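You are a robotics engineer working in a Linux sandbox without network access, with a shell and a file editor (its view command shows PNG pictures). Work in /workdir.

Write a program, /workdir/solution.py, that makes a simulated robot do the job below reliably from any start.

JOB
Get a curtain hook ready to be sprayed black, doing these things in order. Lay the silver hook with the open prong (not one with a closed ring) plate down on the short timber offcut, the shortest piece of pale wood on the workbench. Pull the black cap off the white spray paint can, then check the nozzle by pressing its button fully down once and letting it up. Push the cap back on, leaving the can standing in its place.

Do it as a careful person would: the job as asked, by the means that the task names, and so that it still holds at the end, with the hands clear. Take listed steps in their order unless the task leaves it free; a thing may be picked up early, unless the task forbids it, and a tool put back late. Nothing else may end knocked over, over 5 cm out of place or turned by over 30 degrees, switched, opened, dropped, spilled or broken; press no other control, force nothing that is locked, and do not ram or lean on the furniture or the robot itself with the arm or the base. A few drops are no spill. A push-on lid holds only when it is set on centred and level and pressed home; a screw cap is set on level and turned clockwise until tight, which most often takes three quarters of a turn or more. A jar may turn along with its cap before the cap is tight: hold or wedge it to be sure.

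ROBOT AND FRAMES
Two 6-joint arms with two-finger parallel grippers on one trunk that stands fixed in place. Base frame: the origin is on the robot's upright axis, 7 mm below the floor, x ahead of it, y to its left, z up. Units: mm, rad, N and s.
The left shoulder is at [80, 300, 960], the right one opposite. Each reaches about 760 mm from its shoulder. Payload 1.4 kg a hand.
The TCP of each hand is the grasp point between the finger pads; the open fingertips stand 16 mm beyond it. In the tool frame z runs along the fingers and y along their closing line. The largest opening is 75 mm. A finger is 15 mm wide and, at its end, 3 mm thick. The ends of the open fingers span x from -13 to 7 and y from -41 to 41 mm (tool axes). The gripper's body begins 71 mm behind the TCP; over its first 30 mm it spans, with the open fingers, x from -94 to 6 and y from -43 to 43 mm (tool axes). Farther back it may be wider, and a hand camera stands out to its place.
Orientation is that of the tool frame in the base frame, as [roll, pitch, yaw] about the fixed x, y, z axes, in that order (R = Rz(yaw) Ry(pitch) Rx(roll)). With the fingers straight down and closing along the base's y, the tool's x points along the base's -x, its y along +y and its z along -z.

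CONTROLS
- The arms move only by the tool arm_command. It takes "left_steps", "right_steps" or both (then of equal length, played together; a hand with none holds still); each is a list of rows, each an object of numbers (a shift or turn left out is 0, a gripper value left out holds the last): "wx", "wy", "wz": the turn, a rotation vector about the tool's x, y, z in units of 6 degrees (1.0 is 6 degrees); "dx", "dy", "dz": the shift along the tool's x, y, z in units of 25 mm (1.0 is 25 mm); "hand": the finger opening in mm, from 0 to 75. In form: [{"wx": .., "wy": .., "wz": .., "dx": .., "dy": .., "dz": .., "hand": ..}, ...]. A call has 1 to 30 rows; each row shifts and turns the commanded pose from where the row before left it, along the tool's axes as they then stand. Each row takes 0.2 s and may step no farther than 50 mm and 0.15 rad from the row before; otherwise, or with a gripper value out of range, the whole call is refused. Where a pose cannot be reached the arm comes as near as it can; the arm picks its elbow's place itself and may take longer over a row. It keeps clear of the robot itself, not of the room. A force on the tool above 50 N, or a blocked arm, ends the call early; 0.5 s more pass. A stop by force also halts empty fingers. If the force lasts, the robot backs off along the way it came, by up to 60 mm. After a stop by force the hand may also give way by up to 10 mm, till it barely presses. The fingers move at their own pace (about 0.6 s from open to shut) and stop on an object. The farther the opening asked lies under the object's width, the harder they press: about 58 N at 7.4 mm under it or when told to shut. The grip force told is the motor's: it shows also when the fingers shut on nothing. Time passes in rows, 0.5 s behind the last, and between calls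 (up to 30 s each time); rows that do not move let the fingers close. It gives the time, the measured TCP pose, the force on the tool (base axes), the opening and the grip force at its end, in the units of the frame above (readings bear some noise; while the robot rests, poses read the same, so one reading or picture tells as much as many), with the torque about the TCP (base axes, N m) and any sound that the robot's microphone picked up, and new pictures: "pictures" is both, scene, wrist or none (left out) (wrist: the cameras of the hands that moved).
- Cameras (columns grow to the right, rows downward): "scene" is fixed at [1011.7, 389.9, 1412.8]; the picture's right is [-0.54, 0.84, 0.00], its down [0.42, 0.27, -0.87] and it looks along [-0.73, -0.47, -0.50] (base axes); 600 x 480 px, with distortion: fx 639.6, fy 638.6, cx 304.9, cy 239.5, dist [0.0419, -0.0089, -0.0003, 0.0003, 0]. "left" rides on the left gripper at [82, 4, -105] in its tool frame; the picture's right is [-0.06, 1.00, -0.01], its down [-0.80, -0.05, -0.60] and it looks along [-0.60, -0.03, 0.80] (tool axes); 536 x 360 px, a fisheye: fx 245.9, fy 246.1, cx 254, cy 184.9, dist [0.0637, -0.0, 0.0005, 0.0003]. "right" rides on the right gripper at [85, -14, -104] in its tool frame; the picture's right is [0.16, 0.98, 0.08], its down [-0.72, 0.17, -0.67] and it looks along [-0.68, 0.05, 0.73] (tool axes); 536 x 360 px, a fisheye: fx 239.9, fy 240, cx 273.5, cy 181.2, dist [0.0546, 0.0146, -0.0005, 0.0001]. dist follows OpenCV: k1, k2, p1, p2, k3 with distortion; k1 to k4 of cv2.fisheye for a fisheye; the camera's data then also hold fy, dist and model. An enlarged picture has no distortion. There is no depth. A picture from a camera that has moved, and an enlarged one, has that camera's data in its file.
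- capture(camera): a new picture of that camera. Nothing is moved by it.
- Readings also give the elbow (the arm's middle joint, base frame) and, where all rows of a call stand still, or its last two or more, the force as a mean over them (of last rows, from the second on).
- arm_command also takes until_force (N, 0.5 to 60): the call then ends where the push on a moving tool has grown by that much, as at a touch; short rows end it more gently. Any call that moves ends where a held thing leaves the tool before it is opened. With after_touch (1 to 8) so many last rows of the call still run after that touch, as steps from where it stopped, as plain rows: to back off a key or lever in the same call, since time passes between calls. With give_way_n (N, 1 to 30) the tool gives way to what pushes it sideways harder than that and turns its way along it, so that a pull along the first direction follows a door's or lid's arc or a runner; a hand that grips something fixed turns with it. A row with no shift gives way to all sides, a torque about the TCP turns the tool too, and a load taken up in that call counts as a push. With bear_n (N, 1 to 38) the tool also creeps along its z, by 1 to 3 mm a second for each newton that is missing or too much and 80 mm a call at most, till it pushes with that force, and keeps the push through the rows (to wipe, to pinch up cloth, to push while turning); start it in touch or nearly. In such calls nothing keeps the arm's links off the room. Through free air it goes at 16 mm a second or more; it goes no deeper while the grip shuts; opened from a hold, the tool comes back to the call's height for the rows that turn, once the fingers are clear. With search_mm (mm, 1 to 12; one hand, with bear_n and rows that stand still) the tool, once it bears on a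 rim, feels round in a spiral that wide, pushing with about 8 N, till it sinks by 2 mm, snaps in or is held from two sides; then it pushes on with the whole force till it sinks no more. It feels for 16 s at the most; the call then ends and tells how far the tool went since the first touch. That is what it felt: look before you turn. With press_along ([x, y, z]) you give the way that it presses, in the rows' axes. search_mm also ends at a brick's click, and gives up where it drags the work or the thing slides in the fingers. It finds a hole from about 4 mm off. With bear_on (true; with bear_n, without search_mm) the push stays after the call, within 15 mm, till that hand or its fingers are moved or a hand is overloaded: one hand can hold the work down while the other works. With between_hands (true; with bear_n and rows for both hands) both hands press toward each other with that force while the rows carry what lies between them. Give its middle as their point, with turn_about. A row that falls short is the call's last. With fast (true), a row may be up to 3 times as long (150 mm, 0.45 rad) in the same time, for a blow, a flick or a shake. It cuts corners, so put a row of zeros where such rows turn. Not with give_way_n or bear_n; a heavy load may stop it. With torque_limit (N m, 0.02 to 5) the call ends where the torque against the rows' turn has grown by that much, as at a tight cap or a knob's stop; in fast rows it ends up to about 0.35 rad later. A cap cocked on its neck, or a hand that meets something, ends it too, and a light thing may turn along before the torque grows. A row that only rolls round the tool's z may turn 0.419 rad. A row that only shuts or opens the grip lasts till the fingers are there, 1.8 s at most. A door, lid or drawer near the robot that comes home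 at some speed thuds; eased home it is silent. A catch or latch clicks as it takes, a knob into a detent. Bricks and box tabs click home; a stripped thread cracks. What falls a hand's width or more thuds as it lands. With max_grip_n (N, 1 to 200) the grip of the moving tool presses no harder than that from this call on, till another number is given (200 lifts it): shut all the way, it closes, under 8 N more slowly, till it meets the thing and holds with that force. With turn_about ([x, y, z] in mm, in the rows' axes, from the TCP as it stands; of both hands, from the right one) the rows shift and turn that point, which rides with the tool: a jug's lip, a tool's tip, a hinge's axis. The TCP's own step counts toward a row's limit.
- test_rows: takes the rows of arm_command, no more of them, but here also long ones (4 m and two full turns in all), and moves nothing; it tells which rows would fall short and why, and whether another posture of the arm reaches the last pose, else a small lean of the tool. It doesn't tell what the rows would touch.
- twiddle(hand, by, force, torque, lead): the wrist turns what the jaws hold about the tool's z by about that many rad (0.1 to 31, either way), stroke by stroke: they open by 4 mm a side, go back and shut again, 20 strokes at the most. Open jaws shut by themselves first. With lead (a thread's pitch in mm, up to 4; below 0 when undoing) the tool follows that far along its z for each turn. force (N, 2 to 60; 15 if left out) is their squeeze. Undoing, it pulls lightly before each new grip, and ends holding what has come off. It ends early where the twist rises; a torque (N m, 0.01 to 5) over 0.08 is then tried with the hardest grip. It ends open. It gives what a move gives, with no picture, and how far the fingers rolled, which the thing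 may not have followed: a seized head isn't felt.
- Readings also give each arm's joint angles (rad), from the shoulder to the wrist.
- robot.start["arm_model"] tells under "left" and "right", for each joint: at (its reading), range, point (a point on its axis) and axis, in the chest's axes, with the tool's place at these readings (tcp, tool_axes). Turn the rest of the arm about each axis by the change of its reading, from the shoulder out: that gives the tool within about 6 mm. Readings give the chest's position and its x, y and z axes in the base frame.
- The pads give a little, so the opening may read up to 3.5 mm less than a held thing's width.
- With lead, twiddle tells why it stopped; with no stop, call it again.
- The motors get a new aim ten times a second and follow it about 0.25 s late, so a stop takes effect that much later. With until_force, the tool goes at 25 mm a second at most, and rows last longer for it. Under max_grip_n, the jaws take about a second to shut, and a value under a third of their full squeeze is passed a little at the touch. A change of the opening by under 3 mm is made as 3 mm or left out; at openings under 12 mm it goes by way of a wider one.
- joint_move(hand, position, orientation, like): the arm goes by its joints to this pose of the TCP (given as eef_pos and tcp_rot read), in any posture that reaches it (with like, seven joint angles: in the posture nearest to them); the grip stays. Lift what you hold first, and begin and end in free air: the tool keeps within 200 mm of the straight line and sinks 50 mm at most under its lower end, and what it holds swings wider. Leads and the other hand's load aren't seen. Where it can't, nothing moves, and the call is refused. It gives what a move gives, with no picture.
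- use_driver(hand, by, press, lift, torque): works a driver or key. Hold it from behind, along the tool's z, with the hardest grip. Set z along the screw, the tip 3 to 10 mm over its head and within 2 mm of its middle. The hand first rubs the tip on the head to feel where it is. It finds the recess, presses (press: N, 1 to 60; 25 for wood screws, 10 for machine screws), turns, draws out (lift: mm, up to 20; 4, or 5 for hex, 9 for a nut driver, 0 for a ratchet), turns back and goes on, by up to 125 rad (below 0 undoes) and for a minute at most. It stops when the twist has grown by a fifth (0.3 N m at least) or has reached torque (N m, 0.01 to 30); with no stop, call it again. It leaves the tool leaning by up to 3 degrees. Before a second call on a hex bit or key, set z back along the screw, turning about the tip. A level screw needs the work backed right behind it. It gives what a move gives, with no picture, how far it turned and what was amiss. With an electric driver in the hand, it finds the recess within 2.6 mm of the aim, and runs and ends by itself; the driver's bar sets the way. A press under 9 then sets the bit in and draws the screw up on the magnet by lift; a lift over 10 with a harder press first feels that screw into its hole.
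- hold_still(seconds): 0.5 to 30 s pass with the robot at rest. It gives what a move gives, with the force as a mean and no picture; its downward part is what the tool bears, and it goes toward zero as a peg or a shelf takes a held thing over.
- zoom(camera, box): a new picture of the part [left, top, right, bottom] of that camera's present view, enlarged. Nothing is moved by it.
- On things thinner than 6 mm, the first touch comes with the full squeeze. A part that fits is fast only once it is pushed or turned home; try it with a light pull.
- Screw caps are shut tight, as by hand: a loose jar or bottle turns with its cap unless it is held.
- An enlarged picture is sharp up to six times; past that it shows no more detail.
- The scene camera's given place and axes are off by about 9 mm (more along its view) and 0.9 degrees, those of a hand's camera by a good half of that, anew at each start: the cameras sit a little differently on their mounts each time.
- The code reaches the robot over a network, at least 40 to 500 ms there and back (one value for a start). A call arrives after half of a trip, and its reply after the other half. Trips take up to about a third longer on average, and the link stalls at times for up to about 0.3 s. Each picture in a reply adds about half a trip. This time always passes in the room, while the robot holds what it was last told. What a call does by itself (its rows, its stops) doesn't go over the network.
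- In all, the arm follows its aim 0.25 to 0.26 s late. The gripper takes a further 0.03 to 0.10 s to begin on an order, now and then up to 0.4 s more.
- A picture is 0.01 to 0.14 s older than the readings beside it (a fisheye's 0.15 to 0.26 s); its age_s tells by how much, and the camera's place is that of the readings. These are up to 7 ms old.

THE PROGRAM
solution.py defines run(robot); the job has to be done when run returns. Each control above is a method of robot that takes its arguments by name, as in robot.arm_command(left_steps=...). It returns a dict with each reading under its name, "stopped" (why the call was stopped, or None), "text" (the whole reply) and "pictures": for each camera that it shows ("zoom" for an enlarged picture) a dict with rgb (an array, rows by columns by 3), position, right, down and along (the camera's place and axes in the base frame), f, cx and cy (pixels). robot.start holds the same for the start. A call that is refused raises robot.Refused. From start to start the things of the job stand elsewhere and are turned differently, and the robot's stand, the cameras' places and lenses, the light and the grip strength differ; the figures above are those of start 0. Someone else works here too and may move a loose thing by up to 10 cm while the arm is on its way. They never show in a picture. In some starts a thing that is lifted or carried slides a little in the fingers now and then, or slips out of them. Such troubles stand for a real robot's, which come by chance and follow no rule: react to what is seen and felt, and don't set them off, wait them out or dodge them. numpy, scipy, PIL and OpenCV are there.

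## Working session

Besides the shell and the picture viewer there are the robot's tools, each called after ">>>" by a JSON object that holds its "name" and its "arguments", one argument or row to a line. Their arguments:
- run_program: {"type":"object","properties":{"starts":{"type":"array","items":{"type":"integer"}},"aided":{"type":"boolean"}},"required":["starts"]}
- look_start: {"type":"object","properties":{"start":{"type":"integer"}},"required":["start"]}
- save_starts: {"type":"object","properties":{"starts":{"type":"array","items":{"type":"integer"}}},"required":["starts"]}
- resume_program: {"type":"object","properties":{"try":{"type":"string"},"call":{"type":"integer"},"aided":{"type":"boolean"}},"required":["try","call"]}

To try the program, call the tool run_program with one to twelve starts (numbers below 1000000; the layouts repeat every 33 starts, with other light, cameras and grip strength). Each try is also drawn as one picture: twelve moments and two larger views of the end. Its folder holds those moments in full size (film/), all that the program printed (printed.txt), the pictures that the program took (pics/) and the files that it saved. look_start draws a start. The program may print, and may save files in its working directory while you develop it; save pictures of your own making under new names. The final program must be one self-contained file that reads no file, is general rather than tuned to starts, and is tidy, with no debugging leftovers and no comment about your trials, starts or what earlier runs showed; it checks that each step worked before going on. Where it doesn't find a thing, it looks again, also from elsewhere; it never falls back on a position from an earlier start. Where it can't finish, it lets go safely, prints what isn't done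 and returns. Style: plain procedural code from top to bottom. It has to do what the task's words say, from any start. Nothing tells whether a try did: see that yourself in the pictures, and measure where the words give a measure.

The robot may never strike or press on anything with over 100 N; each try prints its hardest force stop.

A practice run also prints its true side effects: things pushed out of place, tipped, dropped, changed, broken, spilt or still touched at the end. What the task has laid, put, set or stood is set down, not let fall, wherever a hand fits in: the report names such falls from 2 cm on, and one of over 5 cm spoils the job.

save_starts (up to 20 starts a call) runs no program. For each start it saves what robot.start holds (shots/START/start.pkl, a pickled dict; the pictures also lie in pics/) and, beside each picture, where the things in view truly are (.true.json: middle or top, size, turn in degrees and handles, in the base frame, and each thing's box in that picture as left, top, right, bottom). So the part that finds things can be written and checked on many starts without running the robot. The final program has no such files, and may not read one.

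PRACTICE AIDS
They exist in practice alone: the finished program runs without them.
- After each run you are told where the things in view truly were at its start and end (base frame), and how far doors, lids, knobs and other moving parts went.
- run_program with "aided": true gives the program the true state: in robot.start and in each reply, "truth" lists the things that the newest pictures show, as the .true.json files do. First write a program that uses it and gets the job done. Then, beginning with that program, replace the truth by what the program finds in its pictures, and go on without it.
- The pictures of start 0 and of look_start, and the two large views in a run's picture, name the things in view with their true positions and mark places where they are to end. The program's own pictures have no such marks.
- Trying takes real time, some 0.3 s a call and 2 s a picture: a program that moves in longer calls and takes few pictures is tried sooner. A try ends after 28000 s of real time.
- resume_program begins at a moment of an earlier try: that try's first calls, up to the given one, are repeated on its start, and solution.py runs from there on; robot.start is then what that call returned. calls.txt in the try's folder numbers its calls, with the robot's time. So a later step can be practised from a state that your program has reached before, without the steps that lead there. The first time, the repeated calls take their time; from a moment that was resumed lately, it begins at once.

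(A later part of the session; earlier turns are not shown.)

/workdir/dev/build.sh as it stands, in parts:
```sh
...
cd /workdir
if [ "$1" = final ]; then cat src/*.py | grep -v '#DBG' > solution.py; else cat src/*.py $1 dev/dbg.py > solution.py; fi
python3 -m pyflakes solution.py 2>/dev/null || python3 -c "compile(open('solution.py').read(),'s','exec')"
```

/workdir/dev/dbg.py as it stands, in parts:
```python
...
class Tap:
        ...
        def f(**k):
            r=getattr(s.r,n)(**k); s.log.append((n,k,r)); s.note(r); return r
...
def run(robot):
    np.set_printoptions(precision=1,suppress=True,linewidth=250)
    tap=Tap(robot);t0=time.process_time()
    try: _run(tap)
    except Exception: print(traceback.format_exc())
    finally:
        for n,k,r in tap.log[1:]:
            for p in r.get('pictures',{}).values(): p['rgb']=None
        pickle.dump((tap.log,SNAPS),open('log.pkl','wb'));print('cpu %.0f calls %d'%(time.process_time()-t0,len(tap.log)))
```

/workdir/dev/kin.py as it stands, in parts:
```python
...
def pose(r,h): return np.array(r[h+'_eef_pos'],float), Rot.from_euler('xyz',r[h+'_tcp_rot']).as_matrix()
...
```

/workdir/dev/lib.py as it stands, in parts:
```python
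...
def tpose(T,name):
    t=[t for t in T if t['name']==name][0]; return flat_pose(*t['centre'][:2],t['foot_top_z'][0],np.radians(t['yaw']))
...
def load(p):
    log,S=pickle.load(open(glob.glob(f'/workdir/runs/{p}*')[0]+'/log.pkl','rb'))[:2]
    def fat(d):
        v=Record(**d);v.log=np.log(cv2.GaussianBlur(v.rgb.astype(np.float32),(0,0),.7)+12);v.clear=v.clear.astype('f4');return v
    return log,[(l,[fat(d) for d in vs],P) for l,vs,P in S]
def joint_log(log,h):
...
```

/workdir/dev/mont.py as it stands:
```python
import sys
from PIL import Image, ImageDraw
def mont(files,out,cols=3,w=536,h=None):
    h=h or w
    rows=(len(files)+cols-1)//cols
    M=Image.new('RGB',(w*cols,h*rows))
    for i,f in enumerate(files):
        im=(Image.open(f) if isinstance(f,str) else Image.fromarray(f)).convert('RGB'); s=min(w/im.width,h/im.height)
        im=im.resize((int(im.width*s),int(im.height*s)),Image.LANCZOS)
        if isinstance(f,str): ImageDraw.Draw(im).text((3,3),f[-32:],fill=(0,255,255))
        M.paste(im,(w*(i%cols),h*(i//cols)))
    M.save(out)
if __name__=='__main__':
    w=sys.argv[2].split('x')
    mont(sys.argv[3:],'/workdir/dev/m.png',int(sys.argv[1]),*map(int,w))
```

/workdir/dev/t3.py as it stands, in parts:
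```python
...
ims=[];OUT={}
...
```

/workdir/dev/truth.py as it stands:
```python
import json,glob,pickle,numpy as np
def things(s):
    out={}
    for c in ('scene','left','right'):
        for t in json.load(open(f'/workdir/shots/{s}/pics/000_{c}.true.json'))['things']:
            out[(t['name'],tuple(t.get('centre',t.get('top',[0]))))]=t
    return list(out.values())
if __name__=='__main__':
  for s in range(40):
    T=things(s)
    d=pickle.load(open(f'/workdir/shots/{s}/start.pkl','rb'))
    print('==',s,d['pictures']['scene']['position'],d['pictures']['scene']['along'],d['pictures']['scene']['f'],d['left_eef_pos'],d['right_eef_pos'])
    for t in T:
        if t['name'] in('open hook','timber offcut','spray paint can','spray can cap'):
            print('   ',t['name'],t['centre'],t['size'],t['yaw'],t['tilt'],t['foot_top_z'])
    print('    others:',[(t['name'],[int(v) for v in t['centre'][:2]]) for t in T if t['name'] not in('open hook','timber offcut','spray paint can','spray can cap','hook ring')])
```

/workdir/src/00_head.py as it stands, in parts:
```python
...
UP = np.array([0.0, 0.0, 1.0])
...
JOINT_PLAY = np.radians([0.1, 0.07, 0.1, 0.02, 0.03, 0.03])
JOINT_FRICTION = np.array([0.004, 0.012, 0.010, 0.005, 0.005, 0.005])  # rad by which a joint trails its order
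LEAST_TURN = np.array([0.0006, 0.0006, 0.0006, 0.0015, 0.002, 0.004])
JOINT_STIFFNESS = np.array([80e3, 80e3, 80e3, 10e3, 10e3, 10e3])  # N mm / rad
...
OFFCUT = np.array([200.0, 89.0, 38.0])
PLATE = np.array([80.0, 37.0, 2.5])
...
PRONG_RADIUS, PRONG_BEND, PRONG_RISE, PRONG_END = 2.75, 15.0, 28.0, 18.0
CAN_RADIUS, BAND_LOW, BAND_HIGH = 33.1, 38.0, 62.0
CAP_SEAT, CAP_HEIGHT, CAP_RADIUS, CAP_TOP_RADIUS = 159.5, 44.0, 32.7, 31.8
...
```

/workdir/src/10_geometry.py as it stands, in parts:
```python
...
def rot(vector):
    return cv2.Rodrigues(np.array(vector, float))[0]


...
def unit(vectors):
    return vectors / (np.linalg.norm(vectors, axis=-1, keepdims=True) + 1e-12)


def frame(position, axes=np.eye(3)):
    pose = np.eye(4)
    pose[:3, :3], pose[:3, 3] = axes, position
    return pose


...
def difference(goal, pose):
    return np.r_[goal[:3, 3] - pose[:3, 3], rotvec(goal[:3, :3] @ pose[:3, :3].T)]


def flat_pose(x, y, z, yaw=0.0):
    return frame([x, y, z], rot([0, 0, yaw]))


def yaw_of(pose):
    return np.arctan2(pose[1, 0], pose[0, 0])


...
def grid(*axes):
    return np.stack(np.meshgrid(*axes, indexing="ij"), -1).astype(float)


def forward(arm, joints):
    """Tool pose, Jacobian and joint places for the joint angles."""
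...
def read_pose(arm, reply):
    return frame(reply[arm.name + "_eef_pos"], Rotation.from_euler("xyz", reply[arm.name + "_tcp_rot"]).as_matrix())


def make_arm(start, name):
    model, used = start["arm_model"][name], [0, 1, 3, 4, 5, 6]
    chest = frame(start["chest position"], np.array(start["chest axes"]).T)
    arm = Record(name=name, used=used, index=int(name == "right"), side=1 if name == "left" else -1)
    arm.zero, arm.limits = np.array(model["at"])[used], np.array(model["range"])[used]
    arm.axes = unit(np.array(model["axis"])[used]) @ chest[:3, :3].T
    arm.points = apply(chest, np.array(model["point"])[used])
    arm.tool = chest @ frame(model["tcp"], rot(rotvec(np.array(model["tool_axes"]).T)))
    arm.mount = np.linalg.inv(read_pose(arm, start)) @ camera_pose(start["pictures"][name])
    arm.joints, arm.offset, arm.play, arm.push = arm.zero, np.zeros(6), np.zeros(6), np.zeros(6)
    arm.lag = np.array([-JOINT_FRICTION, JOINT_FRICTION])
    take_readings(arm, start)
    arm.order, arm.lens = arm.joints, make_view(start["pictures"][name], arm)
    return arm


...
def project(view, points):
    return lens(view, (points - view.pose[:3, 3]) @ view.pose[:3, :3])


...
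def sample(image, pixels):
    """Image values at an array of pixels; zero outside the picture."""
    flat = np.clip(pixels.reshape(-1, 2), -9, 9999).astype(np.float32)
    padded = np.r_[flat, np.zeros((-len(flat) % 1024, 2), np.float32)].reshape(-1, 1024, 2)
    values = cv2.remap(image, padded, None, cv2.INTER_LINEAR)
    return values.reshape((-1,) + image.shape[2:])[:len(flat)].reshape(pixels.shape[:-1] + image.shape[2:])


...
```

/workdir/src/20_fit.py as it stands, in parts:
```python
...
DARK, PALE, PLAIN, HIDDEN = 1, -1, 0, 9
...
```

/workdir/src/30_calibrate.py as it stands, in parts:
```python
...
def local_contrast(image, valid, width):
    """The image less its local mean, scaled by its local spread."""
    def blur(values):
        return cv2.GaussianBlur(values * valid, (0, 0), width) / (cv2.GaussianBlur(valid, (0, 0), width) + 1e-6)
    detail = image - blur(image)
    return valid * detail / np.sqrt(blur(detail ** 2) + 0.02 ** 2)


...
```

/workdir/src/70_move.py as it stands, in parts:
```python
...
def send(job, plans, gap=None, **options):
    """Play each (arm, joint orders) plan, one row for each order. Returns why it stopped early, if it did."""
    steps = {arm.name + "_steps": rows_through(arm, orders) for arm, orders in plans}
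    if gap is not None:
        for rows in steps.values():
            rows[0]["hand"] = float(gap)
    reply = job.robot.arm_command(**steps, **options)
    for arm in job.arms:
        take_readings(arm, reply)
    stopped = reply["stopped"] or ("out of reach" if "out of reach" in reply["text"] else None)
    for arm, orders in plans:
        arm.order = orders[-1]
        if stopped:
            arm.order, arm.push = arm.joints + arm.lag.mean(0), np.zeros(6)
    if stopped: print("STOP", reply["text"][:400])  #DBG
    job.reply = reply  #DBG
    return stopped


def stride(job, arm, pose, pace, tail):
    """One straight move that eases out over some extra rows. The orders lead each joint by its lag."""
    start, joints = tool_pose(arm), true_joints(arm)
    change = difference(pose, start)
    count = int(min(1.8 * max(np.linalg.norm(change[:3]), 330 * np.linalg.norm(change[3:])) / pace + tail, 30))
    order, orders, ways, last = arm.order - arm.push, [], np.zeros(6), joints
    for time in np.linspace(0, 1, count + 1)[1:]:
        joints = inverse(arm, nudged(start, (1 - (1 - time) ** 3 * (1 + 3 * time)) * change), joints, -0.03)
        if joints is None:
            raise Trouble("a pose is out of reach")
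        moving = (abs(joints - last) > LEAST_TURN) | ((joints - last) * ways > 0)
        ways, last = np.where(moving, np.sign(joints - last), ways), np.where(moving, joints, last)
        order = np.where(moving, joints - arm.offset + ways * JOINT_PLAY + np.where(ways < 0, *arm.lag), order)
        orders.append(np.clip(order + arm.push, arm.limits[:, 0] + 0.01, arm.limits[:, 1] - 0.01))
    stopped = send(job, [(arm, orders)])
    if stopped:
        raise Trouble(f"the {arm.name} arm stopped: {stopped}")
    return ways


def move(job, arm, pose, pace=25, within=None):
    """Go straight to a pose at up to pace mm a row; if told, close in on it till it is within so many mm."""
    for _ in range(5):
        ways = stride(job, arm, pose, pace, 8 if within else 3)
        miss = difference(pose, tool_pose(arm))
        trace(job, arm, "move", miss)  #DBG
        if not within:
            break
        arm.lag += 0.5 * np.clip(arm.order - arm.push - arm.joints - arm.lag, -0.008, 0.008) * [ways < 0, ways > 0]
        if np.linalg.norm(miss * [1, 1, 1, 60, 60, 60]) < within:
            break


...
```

```bash
cd /workdir/dev && cat > t9.py <<'E'
from lib import *
np.set_printoptions(formatter={'float':lambda v:'%5.1f'%v})
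log,S=load(sys.argv[1]);J=joint_log(log,sys.argv[2]);a=make_arm(log[0][2],sys.argv[2])
for (i0,Q0,q0,_),(i,Q,q,tq) in zip(J,J[1:]):
    l=-tq*1e6/JOINT_STIFFNESS;Jq=forward(a,q)[1];e=Jq@(Q[-1]-q-l/1e3)
    if int(sys.argv[3])<=i<=int(sys.argv[4]): print(i,len(Q),'dq',(q-q0)[:4]*1e3,'lag',(Q[-1]-q)[:4]*1e3,'tq',l[:4],'cmd err',e[:3],e[3:]*1e3,'dcmd',(Jq@(Q[-1]-Q0[-1]))[:3])
E
python3 t9.py 009_start31 right 4 13;python3 t9.py 009_start31 right 44 63
```

```text
4 4 dq [ -5.4  -2.2 -19.0   4.9] lag [ -4.3 -14.0   7.0  -5.8] tq [ -0.3  -1.1   1.2  15.5] cmd err [  2.6  -0.2   5.8] [ 10.2 -27.2   1.4] dcmd [  0.0  -5.6  13.4]
5 4 dq [ -2.6  -7.8  35.5 -13.7] lag [ -3.8  -7.8  -0.5   1.3] tq [ -2.8  -8.4 -16.6 -99.9] cmd err [-24.7  -3.6 -15.3] [-14.2 117.2   2.8] dcmd [ -2.6  -1.2  -8.1]
6 4 dq [ 11.6  18.2 -22.7   6.0] lag [  2.5  10.3  -6.1  -4.7] tq [ -1.3 -13.6 -26.2 -161.2] cmd err [-35.7  -4.2 -32.2] [-30.4 200.2  -3.0] dcmd [  6.1   7.5  -6.5]
7 4 dq [-11.6 -31.5  50.1 -16.0] lag [ -2.9  -8.0  -6.5   3.3] tq [ -8.7  -7.9 -10.4 -50.1] cmd err [-14.1   4.6  -6.0] [ 14.4  62.3  12.5] dcmd [ -9.0  -7.6   5.5]
8 4 dq [  9.3  -9.0  20.1 -10.5] lag [  2.3 -11.5   1.2  -2.0] tq [ 10.3   6.3  22.8 162.5] cmd err [ 39.9  -1.0  30.1] [ 10.0 -208.3 -10.4] dcmd [ -3.7   6.4  -2.6]
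9 4 dq [ -8.6  24.1 -45.7  20.3] lag [ -3.7   7.3  -6.8   2.7] tq [ -6.6 -10.0 -22.9 -148.4] cmd err [-35.1  -1.8 -27.0] [-13.3 187.5   0.8] dcmd [  8.4  -7.0  -2.9]
10 4 dq [  8.8   8.9 -12.9   2.7] lag [  5.9  11.5 -13.5   5.3] tq [ -3.2 -23.4 -43.5 -259.9] cmd err [-60.5  -6.5 -50.7] [-53.8 328.4  -2.0] dcmd [  1.2   8.0   0.4]
11 4 dq [-10.5   9.5 -16.2   5.0] lag [ -4.4  10.0 -12.6   9.2] tq [ -4.1 -10.8 -17.3 -96.1] cmd err [-22.4  -1.7 -20.5] [ -9.2 132.3   1.5] dcmd [  2.8  -7.1   1.1]
12 4 dq [  8.6 -15.1  32.6 -20.3] lag [  2.7  -7.9  -3.4   6.4] tq [  8.2   9.7  23.5 154.2] cmd err [ 36.5  -0.3  30.6] [  8.6 -196.7  -6.0] dcmd [ -5.6   4.6   2.1]
13 4 dq [ -5.8  -6.5  -4.2  11.4] lag [ -4.0 -16.0 -10.5   8.2] tq [ -7.7 -15.4  -9.8  -5.3] cmd err [ -4.2   4.4  -0.5] [ 16.0  16.1  11.1] dcmd [ -1.9  -4.1   9.0]
44 15 dq [-17.2 -62.3 129.1 -57.8] lag [ -1.0 -11.1  -2.7  -4.9] tq [ -1.2   9.7  21.1 130.1] cmd err [ 31.1   7.0  29.8] [ 36.4 -177.2  10.9] dcmd [-11.7 -11.5  -8.4]
45 14 dq [ -1.8 -21.7  34.8 -14.5] lag [  0.8 -13.3   2.6  -6.1] tq [  2.9   2.0  13.0 101.3] cmd err [ 24.5   1.8  20.0] [ 12.9 -134.6   0.7] dcmd [ -4.8  -0.9  -1.8]
46 14 dq [  5.6  -7.3 -13.1  -9.9] lag [  5.8  -6.0 -10.9   3.7] tq [  1.3 -14.9 -19.8 -96.8] cmd err [-22.0  -4.8 -17.3] [-34.2 114.5  -7.1] dcmd [  3.2   3.6   8.9]
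47 14 dq [-10.9  15.0  -7.7  15.5] lag [ -1.7  10.7 -16.1  10.5] tq [  2.3 -11.4 -22.0 -131.0] cmd err [-29.6  -7.6 -25.2] [-28.0 170.0 -20.4] dcmd [  1.8  -8.1 -11.4]
48 15 dq [ 17.3  15.2 -18.1   3.8] lag [  3.1  10.5 -16.2   8.1] tq [  2.6  -7.9 -14.8 -89.2] cmd err [-19.3  -4.2 -16.8] [-25.2 111.3  -1.1] dcmd [  0.8  12.5  -0.4]
49 14 dq [ -6.9  16.4 -32.4  17.2] lag [ -1.7   4.0  -7.5   4.6] tq [ -3.0  -2.8  -7.9 -55.0] cmd err [-13.1  -0.3  -8.7] [ -3.5  68.3   2.2] dcmd [  2.5  -4.9   2.3]
50 15 dq [  9.4 -44.6  72.9 -28.6] lag [  2.7 -11.4  -3.3   2.3] tq [  3.3   2.5   8.9  62.9] cmd err [ 14.3   1.3  15.7] [  7.8 -88.5   4.2] dcmd [-11.3   2.0   2.4]
51 15 dq [-13.0  24.0 -36.7   6.8] lag [ -2.7  15.1 -24.0  17.1] tq [ -5.4  -7.5 -18.6 -121.7] cmd err [-28.8  -0.2 -21.1] [ -6.6 159.1   5.6] dcmd [ 10.1  -4.8  -4.3]
52 14 dq [ -3.7  -5.2  23.4  -5.6] lag [ -2.5 -14.6   6.6  -9.6] tq [ -3.7   1.5   7.7  58.0] cmd err [ 12.9   5.3  13.9] [ 26.7 -81.6  10.2] dcmd [ -3.9  -2.1  -0.1]
53 15 dq [ -0.2  11.0 -38.9  19.4] lag [ -2.3   5.0  -8.5   8.4] tq [ -6.4  -8.2 -21.6 -146.3] cmd err [-36.2  -0.0 -24.6] [ -5.7 185.4   6.1] dcmd [  2.5   0.4   1.4]
54 15 dq [  7.2 -27.4  81.4 -47.4] lag [  7.5 -18.8  12.0  -9.7] tq [  5.1  12.2  24.1 142.4] cmd err [ 33.3   4.3  31.5] [ 18.6 -196.9   2.0] dcmd [ -7.5   4.6  -6.6]
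55 14 dq [  2.1 -12.9  40.9 -21.5] lag [  4.0 -23.2  20.4 -20.0] tq [  3.2   7.1  19.7 127.0] cmd err [ 30.1   4.9  26.3] [ 26.1 -175.5   0.8] dcmd [ -2.3  -1.0  -6.4]
56 15 dq [-10.9  38.9 -67.0  17.6] lag [ -2.6   2.4  -0.2   0.2] tq [ -7.9  -1.7 -11.5 -88.3] cmd err [-22.7   3.0 -13.7] [  8.3 109.6   6.1] dcmd [ 12.4  -4.1  -1.7]
57 18 dq [ 33.8 -106.0 109.8  -9.6] lag [  4.1 -19.4  12.5  -3.2] tq [  4.5   8.0  19.6 120.6] cmd err [ 26.4   2.7  25.4] [ 18.2 -159.1  -3.4] dcmd [-32.1   8.0  11.5]
58 18 dq [-32.1 106.9 -234.8 130.1] lag [ -3.9   8.8 -11.1   8.0] tq [ -5.7  -8.8 -21.8 -149.1] cmd err [-35.2  -1.4 -25.8] [ -9.1 189.3   1.7] dcmd [ 20.9 -11.5  14.6]
59 18 dq [  7.9 -26.7 177.4 -141.0] lag [  5.6 -15.9   7.4 -10.1] tq [ -1.7   1.7   5.5  35.1] cmd err [  7.4   4.9  11.1] [ 11.7 -59.9   9.5] dcmd [ -3.2   8.0 -29.5]
60 19 dq [ 10.2 126.3 -286.8 145.5] lag [  7.7  11.8 -18.8  15.2] tq [  0.7 -11.5 -21.6 -144.0] cmd err [-33.2  -4.3 -27.1] [-39.5 182.3  -2.8] dcmd [ 17.3   6.2  17.1]
61 16 dq [  8.2 -97.9 175.8 -72.1] lag [  7.3  -9.2  -6.5   3.1] tq [  3.5   6.8  17.7 118.9] cmd err [ 27.4   5.1  25.9] [ 20.3 -155.1  -2.7] dcmd [-20.9  -1.1  -3.8]
62 16 dq [-32.9  -2.0  61.1 -55.2] lag [ -0.2 -14.5  18.3 -15.5] tq [ -3.9   5.4  13.5  84.9] cmd err [ 18.8   7.3  16.9] [ 31.2 -111.8  11.0] dcmd [  5.7 -14.7 -18.4]
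63 17 dq [-42.3  27.6 -79.9  54.1] lag [ -3.4  10.3 -14.1  12.1] tq [ -3.7 -12.6 -22.2 -133.5] cmd err [-32.0  -1.1 -26.4] [ -5.4 179.4   0.3] dcmd [  6.9 -17.6   7.4]
```

```bash
cd /workdir/dev && sed -n 5,6p ../runs/009_start31/calls.txt | cut -c1-400; cat > t10.py <<'E'
from lib import *
np.set_printoptions(formatter={'float':lambda v:'%5.1f'%v})
import matplotlib;matplotlib.use('Agg');import matplotlib.pyplot as plt
fig,ax=plt.subplots(3,2,figsize=(16,10))
for n,p in enumerate(('009_start31','009_start4','009_start12')):
    log,S=load(p);J=joint_log(log,'right');a=make_arm(log[0][2],'right');E=[];D=[]
    for (i0,Q0,q0,_),(i,Q,q,tq) in zip(J[2:],J[3:]):
        Jq=forward(a,q)[1];l=(Q[-1]-q)-np.clip((q-q0)/.003,-1,1)*np.array([4,11,7,4,4,4])/1e3
        r=unit(forward(a,q)[2][3]-forward(a,q)[2][1])
        E.append(np.r_[l*1e3,(Jq@l)[:3]@r]);D.append((q-q0)*1e3)
    E=np.array(E);D=np.array(D)
    for j in range(4): ax[n,0].plot(E[:,j],'.-',label=str(j+1))
    ax[n,0].legend();ax[n,0].grid();ax[n,1].plot(D[1:,2],np.diff(E[:,2]),'.');ax[n,1].plot(D[:-1,2],np.diff(E[:,2]),'x');ax[n,1].grid()
plt.savefig('m.png',dpi=80)
E
python3 t10.py
```

```text
5 11.9 s arm_command
6 13.4 s arm_commandTraceback (most recent call last):
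  File "/workdir/dev/t10.py", line 3, in <module>
    import matplotlib;matplotlib.use('Agg');import matplotlib.pyplot as plt
    ^^^^^^^^^^^^^^^^^
ModuleNotFoundError: No module named 'matplotlib'
```

View /workdir/dev/m.png

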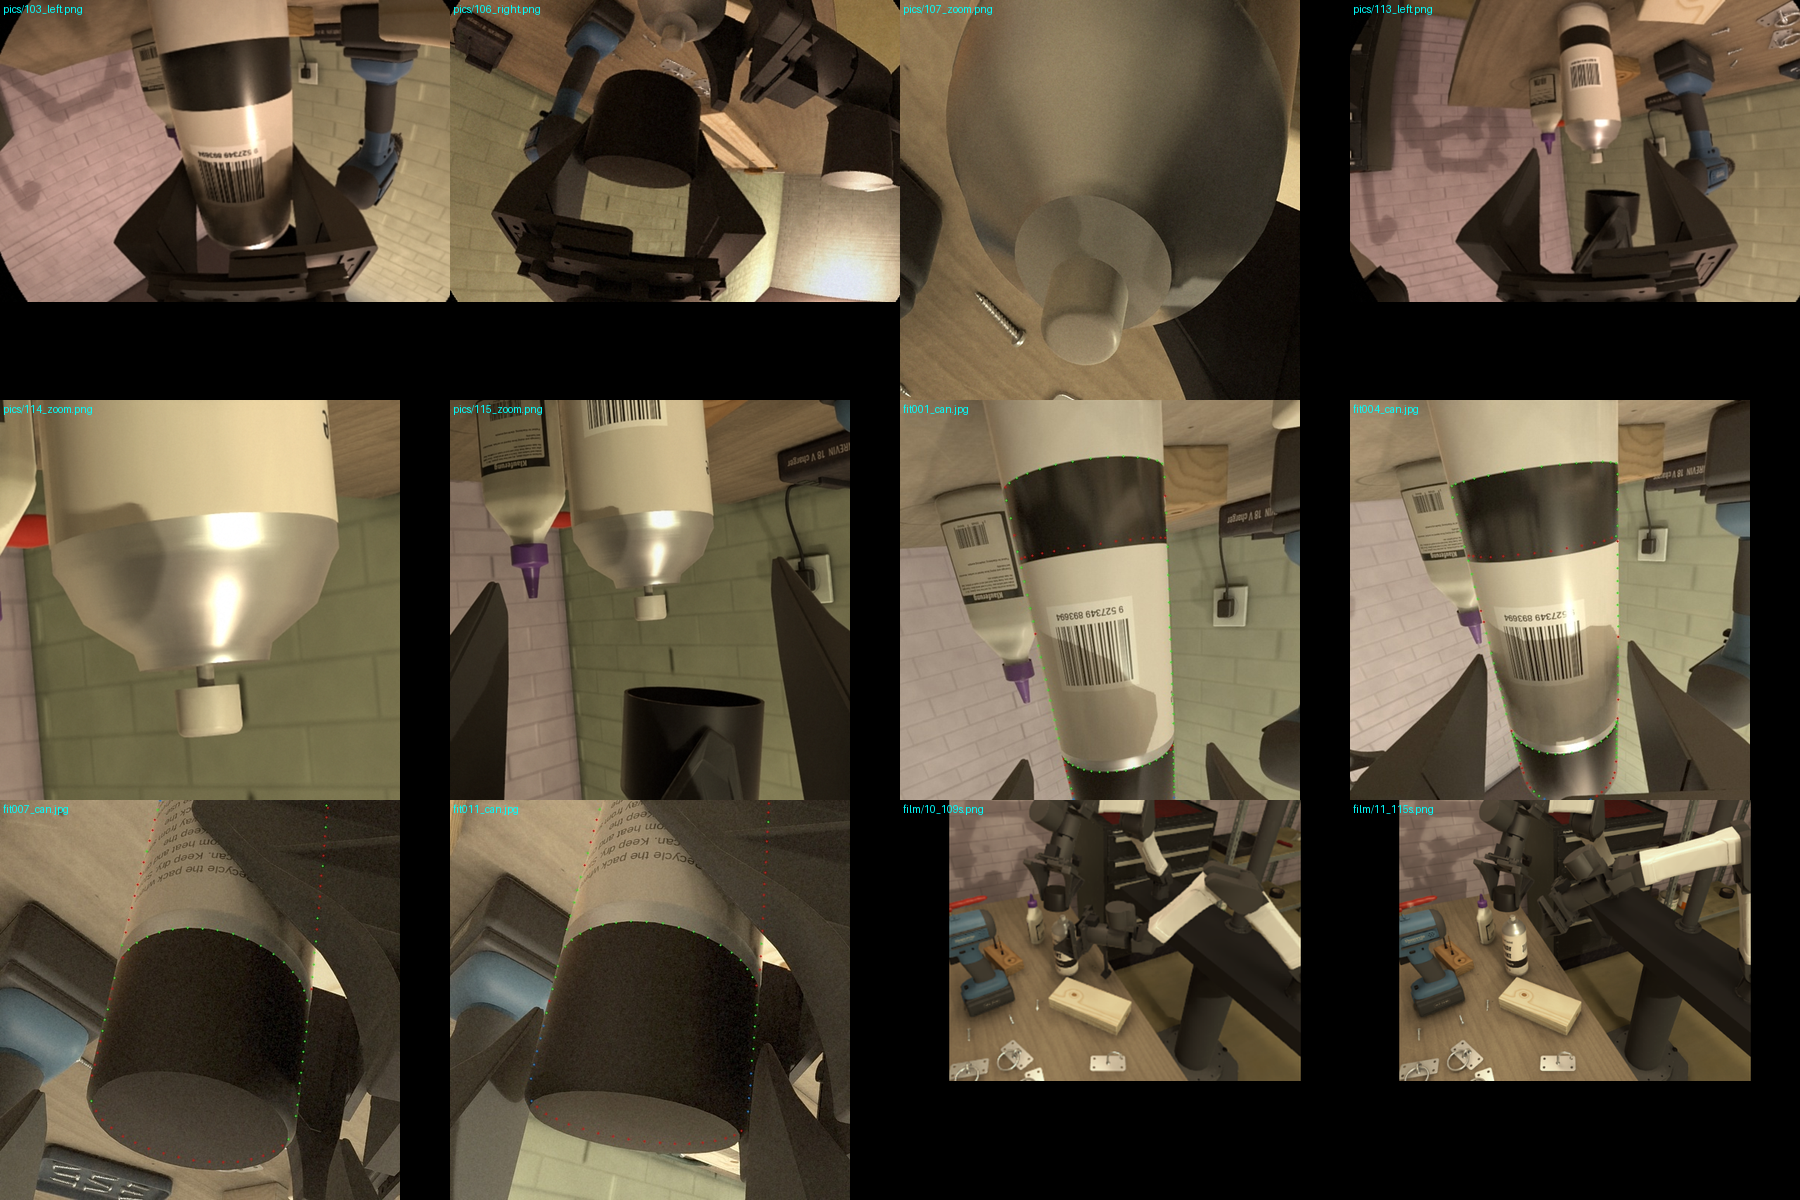

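```bash
cd /workdir/dev && cat > t10.py <<'E'
from lib import *
import copy
def resid(log):
    J=joint_log(log,'right');a=make_arm(log[0][2],'right');E=[];D=[]
    for (i0,Q0,q0,_),(i,Q,q,tq) in zip(J[2:],J[3:]):
        l=(Q[-1]-q)-np.clip((q-q0)/.003,-1,1)*np.array([4,11,7,4,4,4])/1e3
        E.append(l*1e3);D.append((q-q0)*1e3)
    return np.array(E),np.array(D)
for p in ('009_start31','009_start4','009_start12'):
    log,S=load(p);E,D=resid(log)
    print(p,'j3',E[:,2].round().astype(int).tolist())
    print(' sd diff',np.diff(E,axis=0).std(0),'sd diff2',(E[2:]-E[:-2]).std(0),'sd diff5',(E[5:]-E[:-5]).std(0))
    u,s,vt=np.linalg.svd(np.diff(E,axis=0));print(' pca',s/np.sqrt(59),vt[0])
    for dec in(2,3):
        l2=copy.deepcopy(log)
        for n,k,r in l2:
            for w in k.get('right_steps',[]):
                for c in w: w[c]=round(w[c],dec)
        print(' round',dec,np.diff(resid(l2)[0],axis=0).std(0))
E
python3 t10.py
```

```text
009_start31 j3 [14, -7, 1, -14, -6, 0, -6, -6, -10, -3, -9, 4, 4, 4, 11, 5, -2, 5, -5, 3, 5, 2, -4, -3, -5, 7, 6, -5, -1, 14, 2, 1, -14, -10, -5, -7, -8, -1, -3, -27, -10, -4, -4, -9, -9, 0, -10, -17, 0, -1, 5, 13, 7, 5, -4, 0, -12, -13, 11, -7]
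 sd diff [2.2  7.56 9.47 8.44 4.07 4.71] sd diff2 [ 1.88  7.75 10.08  8.66  4.63  4.39] sd diff5 [ 2.03  8.41 10.78  8.78  3.78  4.31]
 pca [13.18  6.16  5.16  3.41  3.03  1.65] [-0.01  0.41 -0.69  0.6   0.   -0.01]
 round 2 [ 2.5   8.43 11.91  9.45  4.49  5.16]
 round 3 [2.2  7.59 9.58 8.5  4.07 4.72]
009_start4 j3 [3, -2, 6, 0, 7, 3, -3, 7, -8, 0, 6, 3, 17, -5, -7, 3, 8, 7, -1, 2, 4, 10, 15, 7, 13, -2, 9, 11, 18, 10, 21, 16, 13, 13, 11, 5, 19, 10, 34, 27, 24, 9, 11, 13, 20, 7, 25, 17, 14, 13, 12, 23, 18, 16, 21, 17, 28, 19, 17, 19]
 sd diff [2.59 7.16 8.67 7.05 4.2  4.13] sd diff2 [2.45 6.39 8.57 7.13 4.24 3.64] sd diff5 [2.6  6.22 8.64 7.6  4.53 4.19]
 pca [11.81  5.61  4.93  3.39  2.71  1.92] [ 0.03 -0.5   0.71 -0.48  0.03  0.08]
 round 2 [3.1  7.21 9.55 7.83 4.75 4.24]
 round 3 [2.6  7.17 8.71 7.08 4.2  4.11]
009_start12 j3 [-14, -1, -10, -12, -9, -10, -2, 8, 7, 1, 0, 6, -6, 10, 1, 11, 4, 15, 14, 9, 12, 6, 20, 10, 18, 8, 9, -5, 19, 8, 9, 16, -2, 7, 12, 2, 0, 14, 15, 5, 9, 9, -8, -1, 11, 10, 16, 14, -4, -8, 14, 10, 12, 12, 8, -6, 0, 12, 5, 10]
 sd diff [2.67 5.38 9.59 6.2  5.03 3.65] sd diff2 [ 2.61  6.02 10.24  7.6   5.31  3.59] sd diff5 [ 2.3   6.29 10.84  7.55  5.05  3.63]
 pca [11.75  5.47  3.84  3.24  2.66  2.27] [ 0.    0.4  -0.8   0.44  0.01  0.06]
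 round 2 [ 2.91  6.   10.14  7.1   5.52  3.83]
 round 3 [2.67 5.4  9.64 6.22 5.03 3.65]
```

```bash
cd /workdir/dev && cat > t11.py <<'E'
from lib import *
import lib
log,S=load('009_start31');a=make_arm(log[0][2],'right');D=[]
for n,k,r in log[3:]:
    q=np.array(r['right_joint angles'])[a.used];D.append(difference(read_pose(a,r),forward(a,q)[0])*[1,1,1,1e3,1e3,1e3])
D=np.array(D);print(D.mean(0),D.std(0))
print([r['left_eef_pos'] for n,k,r in log[:6]],[r['left_joint angles'] for n,k,r in log[:4]])
print(log[0][2]['arm_model']['right'])
def tr(arm,reply):
    arm.joints=np.array(reply[arm.name + "_joint angles"])[arm.used];arm.force=np.zeros(3);arm.gap=75
lib.take_readings=tr
exec(open('t10.py').read())
E
python3 t11.py
```

```text
[-0.24 -0.08  0.02  0.13  0.19  0.14] [0.22 0.29 0.31 0.88 1.22 0.92]
[[398.1, 299.3, 885.4], [398.2, 299.1, 885.4], [398.2, 299.1, 885.4], [398.2, 299.1, 885.4], [398.2, 299.1, 885.4], [398.2, 299.1, 885.4]] [[0.005, 0.466, 0.0, 1.627, 1.045, 1.576, -0.005], [0.005, 0.466, 0.0, 1.627, 1.045, 1.576, -0.005], [0.005, 0.466, 0.0, 1.627, 1.045, 1.576, -0.005], [0.005, 0.466, 0.0, 1.627, 1.045, 1.576, -0.005]]
{'at': [0.00541, 0.46757, 0.0, 1.62874, 1.0451, 1.5769, -0.00576], 'range': [[-2.58309, 3.01942], [-1.53589, 2.05949], [0.0, 0.0], [0.03491, 3.05433], [-1.53589, 1.53589], [0.03491, 3.10669], [-2.05949, 2.05949]], 'point': [[60.0, -300.0, -40.9], [80.0, -299.9, 0.0], [80.0, -299.9, 0.0], [199.0, -299.2, 235.7], [441.0, -297.9, 164.7], [480.5, -297.7, 90.7], [441.1, -298.2, 55.4]], 'axis': [[0.0, 0.0, 1.0], [-0.0054, 1.0, 0.0], [0.0, 0.0, 0.0], [-0.0054, 1.0, 0.0], [-0.0054, 1.0, 0.0], [-1.0, -0.0054, -0.0003], [0.0003, -0.0062, -1.0]], 'slides': [False, False, False, False, False, False, False], 'tcp': [397.1, -299.5, -75.6], 'tool_axes':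 [[-0.9999, -0.0112, -0.0002], [-0.0112, 0.9999, -0.0062], [0.0003, -0.0062, -1.0]]}
009_start31 j3 [13, -8, 1, -16, -7, -3, -11, -7, -14, -5, -12, 0, 1, 2, 7, 8, -7, 3, -8, -1, 1, 1, -6, -5, -6, 1, 5, -5, -3, 9, 2, -4, -14, -15, -5, -9, -8, -2, -6, -29, -9, -8, -4, -10, -8, -3, -11, -18, 1, -4, 2, 11, 5, 2, -9, 0, -15, -16, 7, -9]
 sd diff [2.43 7.61 9.56 8.28 3.91 4.7 ] sd diff2 [2.46 7.91 9.71 8.25 4.39 4.97] sd diff5 [ 2.4   8.62 10.89  8.38  3.78  4.8 ]
 pca [12.96  6.42  4.76  3.68  3.41  2.09] [-0.02  0.39 -0.7   0.59  0.01 -0.06]
 round 2 [ 2.73  8.57 12.4   9.52  4.45  5.32]
 round 3 [2.43 7.63 9.65 8.34 3.91 4.7 ]
009_start4 j3 [2, -3, 6, -1, 4, 1, -4, 1, -13, 0, 2, 2, 11, -9, -12, 3, 4, 3, -3, -3, -1, 10, 12, 6, 8, -2, 5, 9, 13, 9, 18, 13, 8, 11, 8, 5, 17, 10, 30, 24, 19, 7, 11, 11, 18, 8, 22, 16, 14, 11, 11, 18, 17, 15, 23, 13, 29, 17, 17, 20]
 sd diff [2.82 6.68 7.93 6.69 4.42 3.82] sd diff2 [2.58 6.45 8.29 7.18 4.55 3.54] sd diff5 [2.7  6.15 8.23 7.35 4.35 3.79]
 pca [10.76  5.41  5.09  3.4   2.73  2.15] [-0.01 -0.52  0.71 -0.47 -0.06  0.05]
 round 2 [3.21 6.83 8.86 7.54 4.98 3.93]
 round 3 [2.82 6.68 7.94 6.7  4.41 3.8 ]
009_start12 j3 [-10, -8, -2, -8, -5, -8, 2, 8, 10, 1, 4, 7, -4, 14, 6, 15, 5, 16, 17, 9, 16, 7, 20, 10, 18, 11, 11, -1, 20, 11, 12, 16, -2, 9, 14, 3, 3, 17, 17, 8, 12, 12, -3, 1, 13, 12, 17, 18, -2, -5, 17, 10, 11, 12, 10, -4, 3, 13, 6, 13]
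 sd diff [2.42 5.57 9.12 6.   4.22 3.45] sd diff2 [2.31 6.13 9.73 7.28 4.44 3.34] sd diff5 [ 2.06  6.24 10.12  7.21  4.08  3.21]
 pca [11.33  4.22  3.8   3.47  2.77  2.36] [ 0.01  0.41 -0.79  0.45 -0.07  0.03]
 round 2 [2.66 6.03 9.58 7.03 4.75 3.54]
 round 3 [2.42 5.59 9.17 6.02 4.22 3.44]
```

```bash
cd /workdir/dev && cat > t10.py <<'E'
from lib import *
DATA=[]
for p in ('009_start31','009_start4','009_start12'):
    log,S=load(p);a=make_arm(log[0][2],'right');J=joint_log(log,'right')
    DATA.append([(Q,q,forward(a,q)[1]) for i,Q,q,_ in J[2:]])
def score(tp,tr,sub=1):
    out=[]
    for J in DATA:
        c=J[0][0][-1];E=[]
        for (Q0,q0,_),(Q,q,Jq) in zip(J,J[1:]):
            for o in Q:
                d=Jq@(o-c)
                if np.linalg.norm(d[:3])>tp or np.linalg.norm(d[3:])>tr: c=o
            E.append((c-q)*1e3-np.clip((q-q0)/.003,-1,1)*np.array([4,11,7,4,4,4]))
        out.append(np.diff(E,axis=0))
    return np.vstack(out).std(0)
for tp,tr in((0,0),(.3,1),(.5,1),(1,1),(1.5,1),(2,1),(.5,.005),(1,.01),(1,.005),(1,.02)): print(tp,tr,score(tp,tr))
# correlation of residual with things
X=[];Y=[]
for J in DATA:
    E=np.array([(Q[-1]-q)*1e3 for Q,q,_ in J[1:]]);E-=ndimage.uniform_filter1d(E,21,axis=0)
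    for e,(Q0,q0,_),(Q,q,Jq) in zip(E,J,J[1:]):
        X.append(np.clip((q-q0)/.003,-1,1));Y.append(e)
X,Y=np.array(X),np.array(Y);B=np.linalg.lstsq(X,Y,rcond=None)[0];print(B);r=Y-X@B;print(r.std(0));c=r@Jq.T*[.001,.001,.001,1,1,1];print(c.std(0));print(np.corrcoef(c.T))
E
python3 t10.py
```

```text
0 0 [2.5  6.77 9.26 7.29 4.46 4.18]
0.3 1 [2.62 6.83 9.59 7.27 4.45 4.14]
0.5 1 [ 2.76  7.01 10.06  7.3   4.3   4.12]
1 1 [ 2.86  7.11 10.41  7.09  4.28  4.64]
1.5 1 [ 3.23  7.74 12.16  7.64  4.35  4.76]
2 1 [ 3.87  9.18 14.79  8.7   5.51  6.46]
0.5 0.005 [ 2.73  6.97 10.02  7.27  4.4   4.13]
1 0.01 [ 2.86  7.11 10.37  7.09  4.27  4.14]
1 0.005 [ 2.84  7.07 10.32  7.06  4.37  4.14]
1 0.02 [ 2.86  7.11 10.41  7.09  4.28  4.64]
[[ 3.33  0.83 -1.43  0.52  1.18  0.85]
 [ 0.24  9.97 -1.1  -0.48 -0.18  0.07]
 [ 0.43 -0.32  4.56 -1.41 -0.03  0.71]
 [ 0.2  -0.47 -0.69  3.47 -0.13  0.13]
 [ 0.04 -0.2  -0.07  0.31  3.09  0.85]
 [ 0.07 -1.29  1.52 -0.89  0.55  2.88]]
[1.62 4.83 6.61 5.34 3.   2.55]
[0.74 0.6  1.65 2.53 4.58 2.36]
[[ 1.    0.19 -0.26  0.1  -0.02  0.21]
 [ 0.19  1.    0.04  0.19 -0.11  0.14]
 [-0.26  0.04  1.    0.19 -0.78 -0.06]
 [ 0.1   0.19  0.19  1.   -0.25  0.09]
 [-0.02 -0.11 -0.78 -0.25  1.   -0.05]
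 [ 0.21  0.14 -0.06  0.09 -0.05  1.  ]]
```

```bash
cd /workdir/dev && cat >> t10.py <<'E'
print('---')
Qs=np.array([q for J in DATA for Q,q,_ in J[1:]]);Os=np.array([Q[-1] for J in DATA for Q,q,_ in J[1:]])
for j in range(6):
    fs=np.arange(20,3000,2.);p=sum(abs(np.exp(1j*fs[:,None]*Qs[k*60:k*60+60,j])@r[k*60:k*60+60,j])**2/60/r[:,j].var() for k in range(3))/3
    print(j,fs[p.argmax()],p.max().round(1))
print(np.corrcoef(r.T)); print('lag1',[np.corrcoef(r[1:,j],r[:-1,j])[0,1].round(2) for j in range(6)])
E
python3 t10.py | sed -n '/---/,$p'
```

```text
---
0 530.0 3.3
1 1416.0 5.7
2 1128.0 3.7
3 76.0 3.0
4 190.0 4.1
5 492.0 2.8
[[ 1.   -0.02 -0.07  0.02  0.68  0.42]
 [-0.02  1.   -0.66  0.56 -0.05 -0.15]
 [-0.07 -0.66  1.   -0.85 -0.04  0.09]
 [ 0.02  0.56 -0.85  1.    0.12 -0.1 ]
 [ 0.68 -0.05 -0.04  0.12  1.    0.34]
 [ 0.42 -0.15  0.09 -0.1   0.34  1.  ]]
lag1 [np.float64(-0.0), np.float64(0.03), np.float64(0.13), np.float64(0.11), np.float64(0.04), np.float64(-0.09)]
```

```bash
cd /workdir
python3 - <<'E'
s=open('src/70_move.py').read()
s=s.replace("8 if within else 3)","5 if within else 3)")
s=s.replace("arm.lag += 0.5 * np.clip(arm.order - arm.push - arm.joints - arm.lag, -0.008, 0.008) * [ways < 0, ways > 0]","arm.sag += 0.3 * abs(ways) * (arm.order - arm.push - arm.joints - arm.sag - ways * JOINT_FRICTION)")
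s=s.replace("ways * JOINT_PLAY + np.where(ways < 0, *arm.lag)","arm.sag + ways * (JOINT_PLAY + JOINT_FRICTION)").replace("arm.lag.mean(0)","arm.sag").replace("miss * [1, 1, 1, 60, 60, 60]","miss * [1, 1, 0.5, 40, 40, 40]")
open('src/70_move.py','w').write(s)
s=open('src/10_geometry.py').read()
s=s.replace("""    arm.joints, arm.offset, arm.play, arm.push = arm.zero, np.zeros(6), np.zeros(6), np.zeros(6)
    arm.lag = np.array([-JOINT_FRICTION, JOINT_FRICTION])
""","""    arm.joints = arm.zero
    arm.offset, arm.play, arm.sag, arm.push = np.zeros((4, 6))
""")
open('src/10_geometry.py','w').write(s)
s=open('src/00_head.py').read()
s=s.replace("[0.004, 0.012, 0.010, 0.005, 0.005, 0.005]","[0.0033, 0.010, 0.0055, 0.0035, 0.0033, 0.003]").replace("38.0, 62.0","38.0, 63.0")
open('src/00_head.py','w').write(s)
s=open('dev/dbg.py').read()
s=s.replace("    tap=Tap(robot);","    import sys;out=sys.stdout;sys.stdout=open('trace.txt','w')\n    tap=Tap(robot);").replace("len(tap.log)))","len(tap.log)));sys.stdout.close();sys.stdout=out\n        print(''.join(l for l in open('trace.txt') if l[0] not in '# ')[-700:])")
open('dev/dbg.py','w').write(s)
E
cat > src/50_find.py <<'E'


# ---------------------------------------------------------------- searching pictures

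def bench_grid(step, level):
    return grid(np.arange(280, 860, step), np.arange(-620, 620, step), [level])[:, :, 0]


def best_spots(score, apart, count):
    """Indices of the highest peaks of a score map."""
    peaks = np.argwhere((score == ndimage.maximum_filter(score, 2 * apart + 1)) & (score > 0))
    return [tuple(peak) for peak in peaks[np.argsort(-score[tuple(peaks.T)])[:count]]]


def colour_map(views, points):
    """The middle colour of each point over the views, relative to the bench's colour."""
    layers = []
    for view in views:
        pixels = project(view, points)
        colour, seen = sample(view.log, pixels), sample(view.clear, pixels) > 0.99
        if seen.any():
            layers.append(np.where(seen[..., None], colour - np.median(colour[seen], 0), np.nan))
    return np.ma.median(np.ma.masked_invalid(layers), 0).filled(0).astype(np.float32)


def find_rectangles(views, level, size, tint, count):
    """Likely poses of a box on the given level whose top stands out on all four sides by its tint."""
    step = size[1] / 16
    points = bench_grid(step, level + size[2])
    image = colour_map(views, points) @ np.float32(tint)
    reach = int(0.7 * size[0] / step)
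    offsets, yaws, scores = step * grid(*[range(-reach, reach + 1)] * 2), np.radians(np.arange(0, 180, 5)), []
    for yaw in yaws:
        local = offsets @ rot([0, 0, yaw])[:2, :2]
        beyond = (abs(local) - size[:2] / 2) / step
        sides = []
        for axis, sign in ((0, -1), (0, 1), (1, -1), (1, 1)):
            strip = (abs(beyond[..., axis]) < 4) & (beyond[..., 1 - axis] < 0) & (sign * local[..., axis] > 0)
            inner, outer = strip & (beyond[..., axis] < 0), strip & (beyond[..., axis] > 0)
            sides.append(cv2.filter2D(image, -1, inner / inner.sum() - outer / outer.sum()))
        scores.append(np.min(sides, 0) + 0.3 * np.minimum(np.mean(sides, 0), 2 * np.min(sides, 0)))
    spots = best_spots(np.max(scores, 0), 12, count)
    print("   rect", np.round([100 * np.max(scores, 0)[spot] for spot in spots]))  #DBG
    return [flat_pose(*points[spot][:2], level, yaws[np.argmax([score[spot] for score in scores])]) for spot in spots]


def find_round_things(views, level, outline, count):
    """Likely poses of an upright round thing, by the contrast across its dark outline."""
    points = bench_grid(6, level)
    rows = outline(np.eye(4), Record(pose=frame([350, 0, 330])))
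    rows = rows[rows[:, 9] == DARK][::3]
    probes = rows[:, :3] + np.array([7, -7])[:, None, None] * rows[:, 6:9]
    votes, seen = 0, 3 * len(rows)
    for view in views:
        toward = unit((view.pose[:3, 3] - points) * [1, 1, 0])
        axes = np.stack(np.broadcast_arrays(toward, np.cross(UP, toward), UP), -2)
        inner, outer = (project(view, points[:, :, None] + side @ axes) for side in probes)
        light = np.where(view.clear > 0, view.log.mean(2), np.nan).astype(np.float32)
        change = np.where(sample(view.clear, inner) * sample(view.clear, outer) > 0.99,
                          sample(light, outer) - sample(light, inner), np.nan)
        votes, seen = votes + np.nansum(np.tanh(2 * change), -1), seen + np.isfinite(change).sum(-1)
    spots = best_spots(votes / seen, 6, count)
    print("   round", np.round([100 * (votes / seen)[spot] for spot in spots]))  #DBG
    return [frame(points[spot]) for spot in spots]


def map_clutter(views, level):
    """Points on and under whatever stands on the bench, found by sweeping a level plane through the views."""
    floor, heights, scores = bench_grid(2.5, level), np.arange(-6, 310, 6), []
    for height in heights:
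        total = squares = count = 0
        for view in views:
            pixels = project(view, floor[::4, ::4] + UP * height).astype(np.float32)
            pixels = sample(pixels, grid(range(floor.shape[0]), range(floor.shape[1]))[..., ::-1] / 4)
            steep = view.pose[2, 3] - level - height > 0.1 * np.linalg.norm(floor - view.pose[:3, 3], axis=-1)
            valid = ((sample(view.clear, pixels) > 0.99) & steep).astype(np.float32)
            image = local_contrast(sample(view.log.mean(2), pixels), valid, 2.5)
            total, squares, count = total + image, squares + image ** 2, count + valid
        alike = cv2.GaussianBlur(total ** 2 - squares, (0, 0), 2.5)
        scores.append(alike / cv2.GaussianBlur(squares * (count - 1) + 1.5, (0, 0), 2.5))
    return np.array(scores), heights
E
cd dev && python3 t3.py >/dev/null; cat > t12.py <<'E'
from lib import *
import time
C=pickle.load(open('cal.pkl','rb'));ims=[]
for k,(A,V,Z,S,T,z) in C.items():
    t0=time.time()
    for name,f in(('timber offcut',lambda:find_rectangles(V,z,OFFCUT,[.33,.33,.33],3)),('open hook',lambda:find_rectangles(V,z,PLATE,[-1,0,1],8)),('spray paint can',lambda:find_round_things(V,z,capped_can_outline,3))):
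        P0=tpose(T,name);c=f();d=[np.linalg.norm(P[:2,3]-P0[:2,3]) for P in c];i=np.argmin(d)
        print(k,name,'rank',i,'%.0f mm'%d[i],'yaw %.0f'%((np.degrees(yaw_of(c[i])-yaw_of(P0))+90)%180-90),'%.1fs'%(time.time()-t0))
    if len(ims)<6:
        sc,h=map_clutter(V,z);print(time.time()-t0)
        ims.append(np.clip(128+150*colour_map(V,bench_grid(2.5,z)),0,255).astype('u1'))
        im=cv2.applyColorMap((sc.argmax(0)*255/len(h)).astype('u1'),cv2.COLORMAP_JET)[...,::-1]*(sc.max(0)>.5)[...,None];ims.append(im.astype('u1'))
mont(ims,'m.png',2,700,330)
E
python3 t12.py
```

```text
   rect [50. 19. 17.]
0 timber offcut rank 0 10 mm yaw 3 0.2s
   rect [22. 14. 14.  9.  8.  7.  7.  6.]
0 open hook rank 0 11 mm yaw -1 1.5s
   round [48. 14. 13.]
0 spray paint can rank 0 9 mm yaw -59 2.4s
6.366469860076904
   rect [51. 17. 15.]
1 timber offcut rank 0 15 mm yaw 0 0.2s
   rect [18. 18. 15. 15. 12. 10.  9.  8.]
1 open hook rank 1 14 mm yaw -2 1.5s
   round [48. 15. 13.]
1 spray paint can rank 0 8 mm yaw 44 2.3s
6.413159132003784
   rect [50. 18. 17.]
12 timber offcut rank 0 2 mm yaw 2 0.2s
   rect [25. 19. 19. 17. 16. 15. 13. 12.]
12 open hook rank 0 2 mm yaw 1 1.5s
   round [50. 18. 15.]
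12 spray paint can rank 0 2 mm yaw -14 2.4s
6.429563760757446
   rect [55. 18. 14.]
2 timber offcut rank 0 8 mm yaw 1 0.2s
   rect [20. 17. 17. 15. 14. 11. 11.  9.]
2 open hook rank 0 7 mm yaw -2 1.5s
   round [50. 14. 14.]
2 spray paint can rank 0 9 mm yaw 11 2.4s
   rect [46. 21. 14.]
7 timber offcut rank 0 11 mm yaw 1 0.2s
   rect [19. 13. 12. 12. 11. 11. 11. 11.]
7 open hook rank 0 10 mm yaw -1 1.5s
   round [46. 14. 14.]
7 spray paint can rank 0 10 mm yaw 83 2.4s
   rect [67. 21. 18.]
8 timber offcut rank 0 7 mm yaw 0 0.2s
   rect [26. 18. 16. 16. 14. 13. 12. 10.]
8 open hook rank 0 1 mm yaw -1 1.5s
   round [52. 18. 17.]
8 spray paint can rank 0 4 mm yaw -15 2.4sTraceback (most recent call last):
  File "/workdir/dev/t3.py", line 6, in <module>
    A,V,Z,S,T=survey(p)
              ~~~~~~^^^
  File "/workdir/dev/lib.py", line 8, in survey
    A={h:make_arm(s,h) for h in('left','right')};V=[];Z=[];T={}
         ~~~~~~~~^^^^^
  File "/workdir/src/10_geometry.py", line 96, in make_arm
    model, used = start["arm_model"][name], [0, 1, 3, 4, 5, 6]
                  ~~~~~^^^^^^^^^^^^^
TypeError: list indices must be integers or slices, not str
```

```bash
cd /workdir && ls src && sed -i "s/00\[78\]\*/007*/" dev/t3.py && ls -la dev/m.png
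```

```text
00_head.py
10_geometry.py
20_fit.py
30_calibrate.py
40_shapes.py
50_find.py
60_clear.py
70_move.py
80_survey.py
-rw-r--r-- 1 agent agent 1090707 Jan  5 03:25 dev/m.png
```

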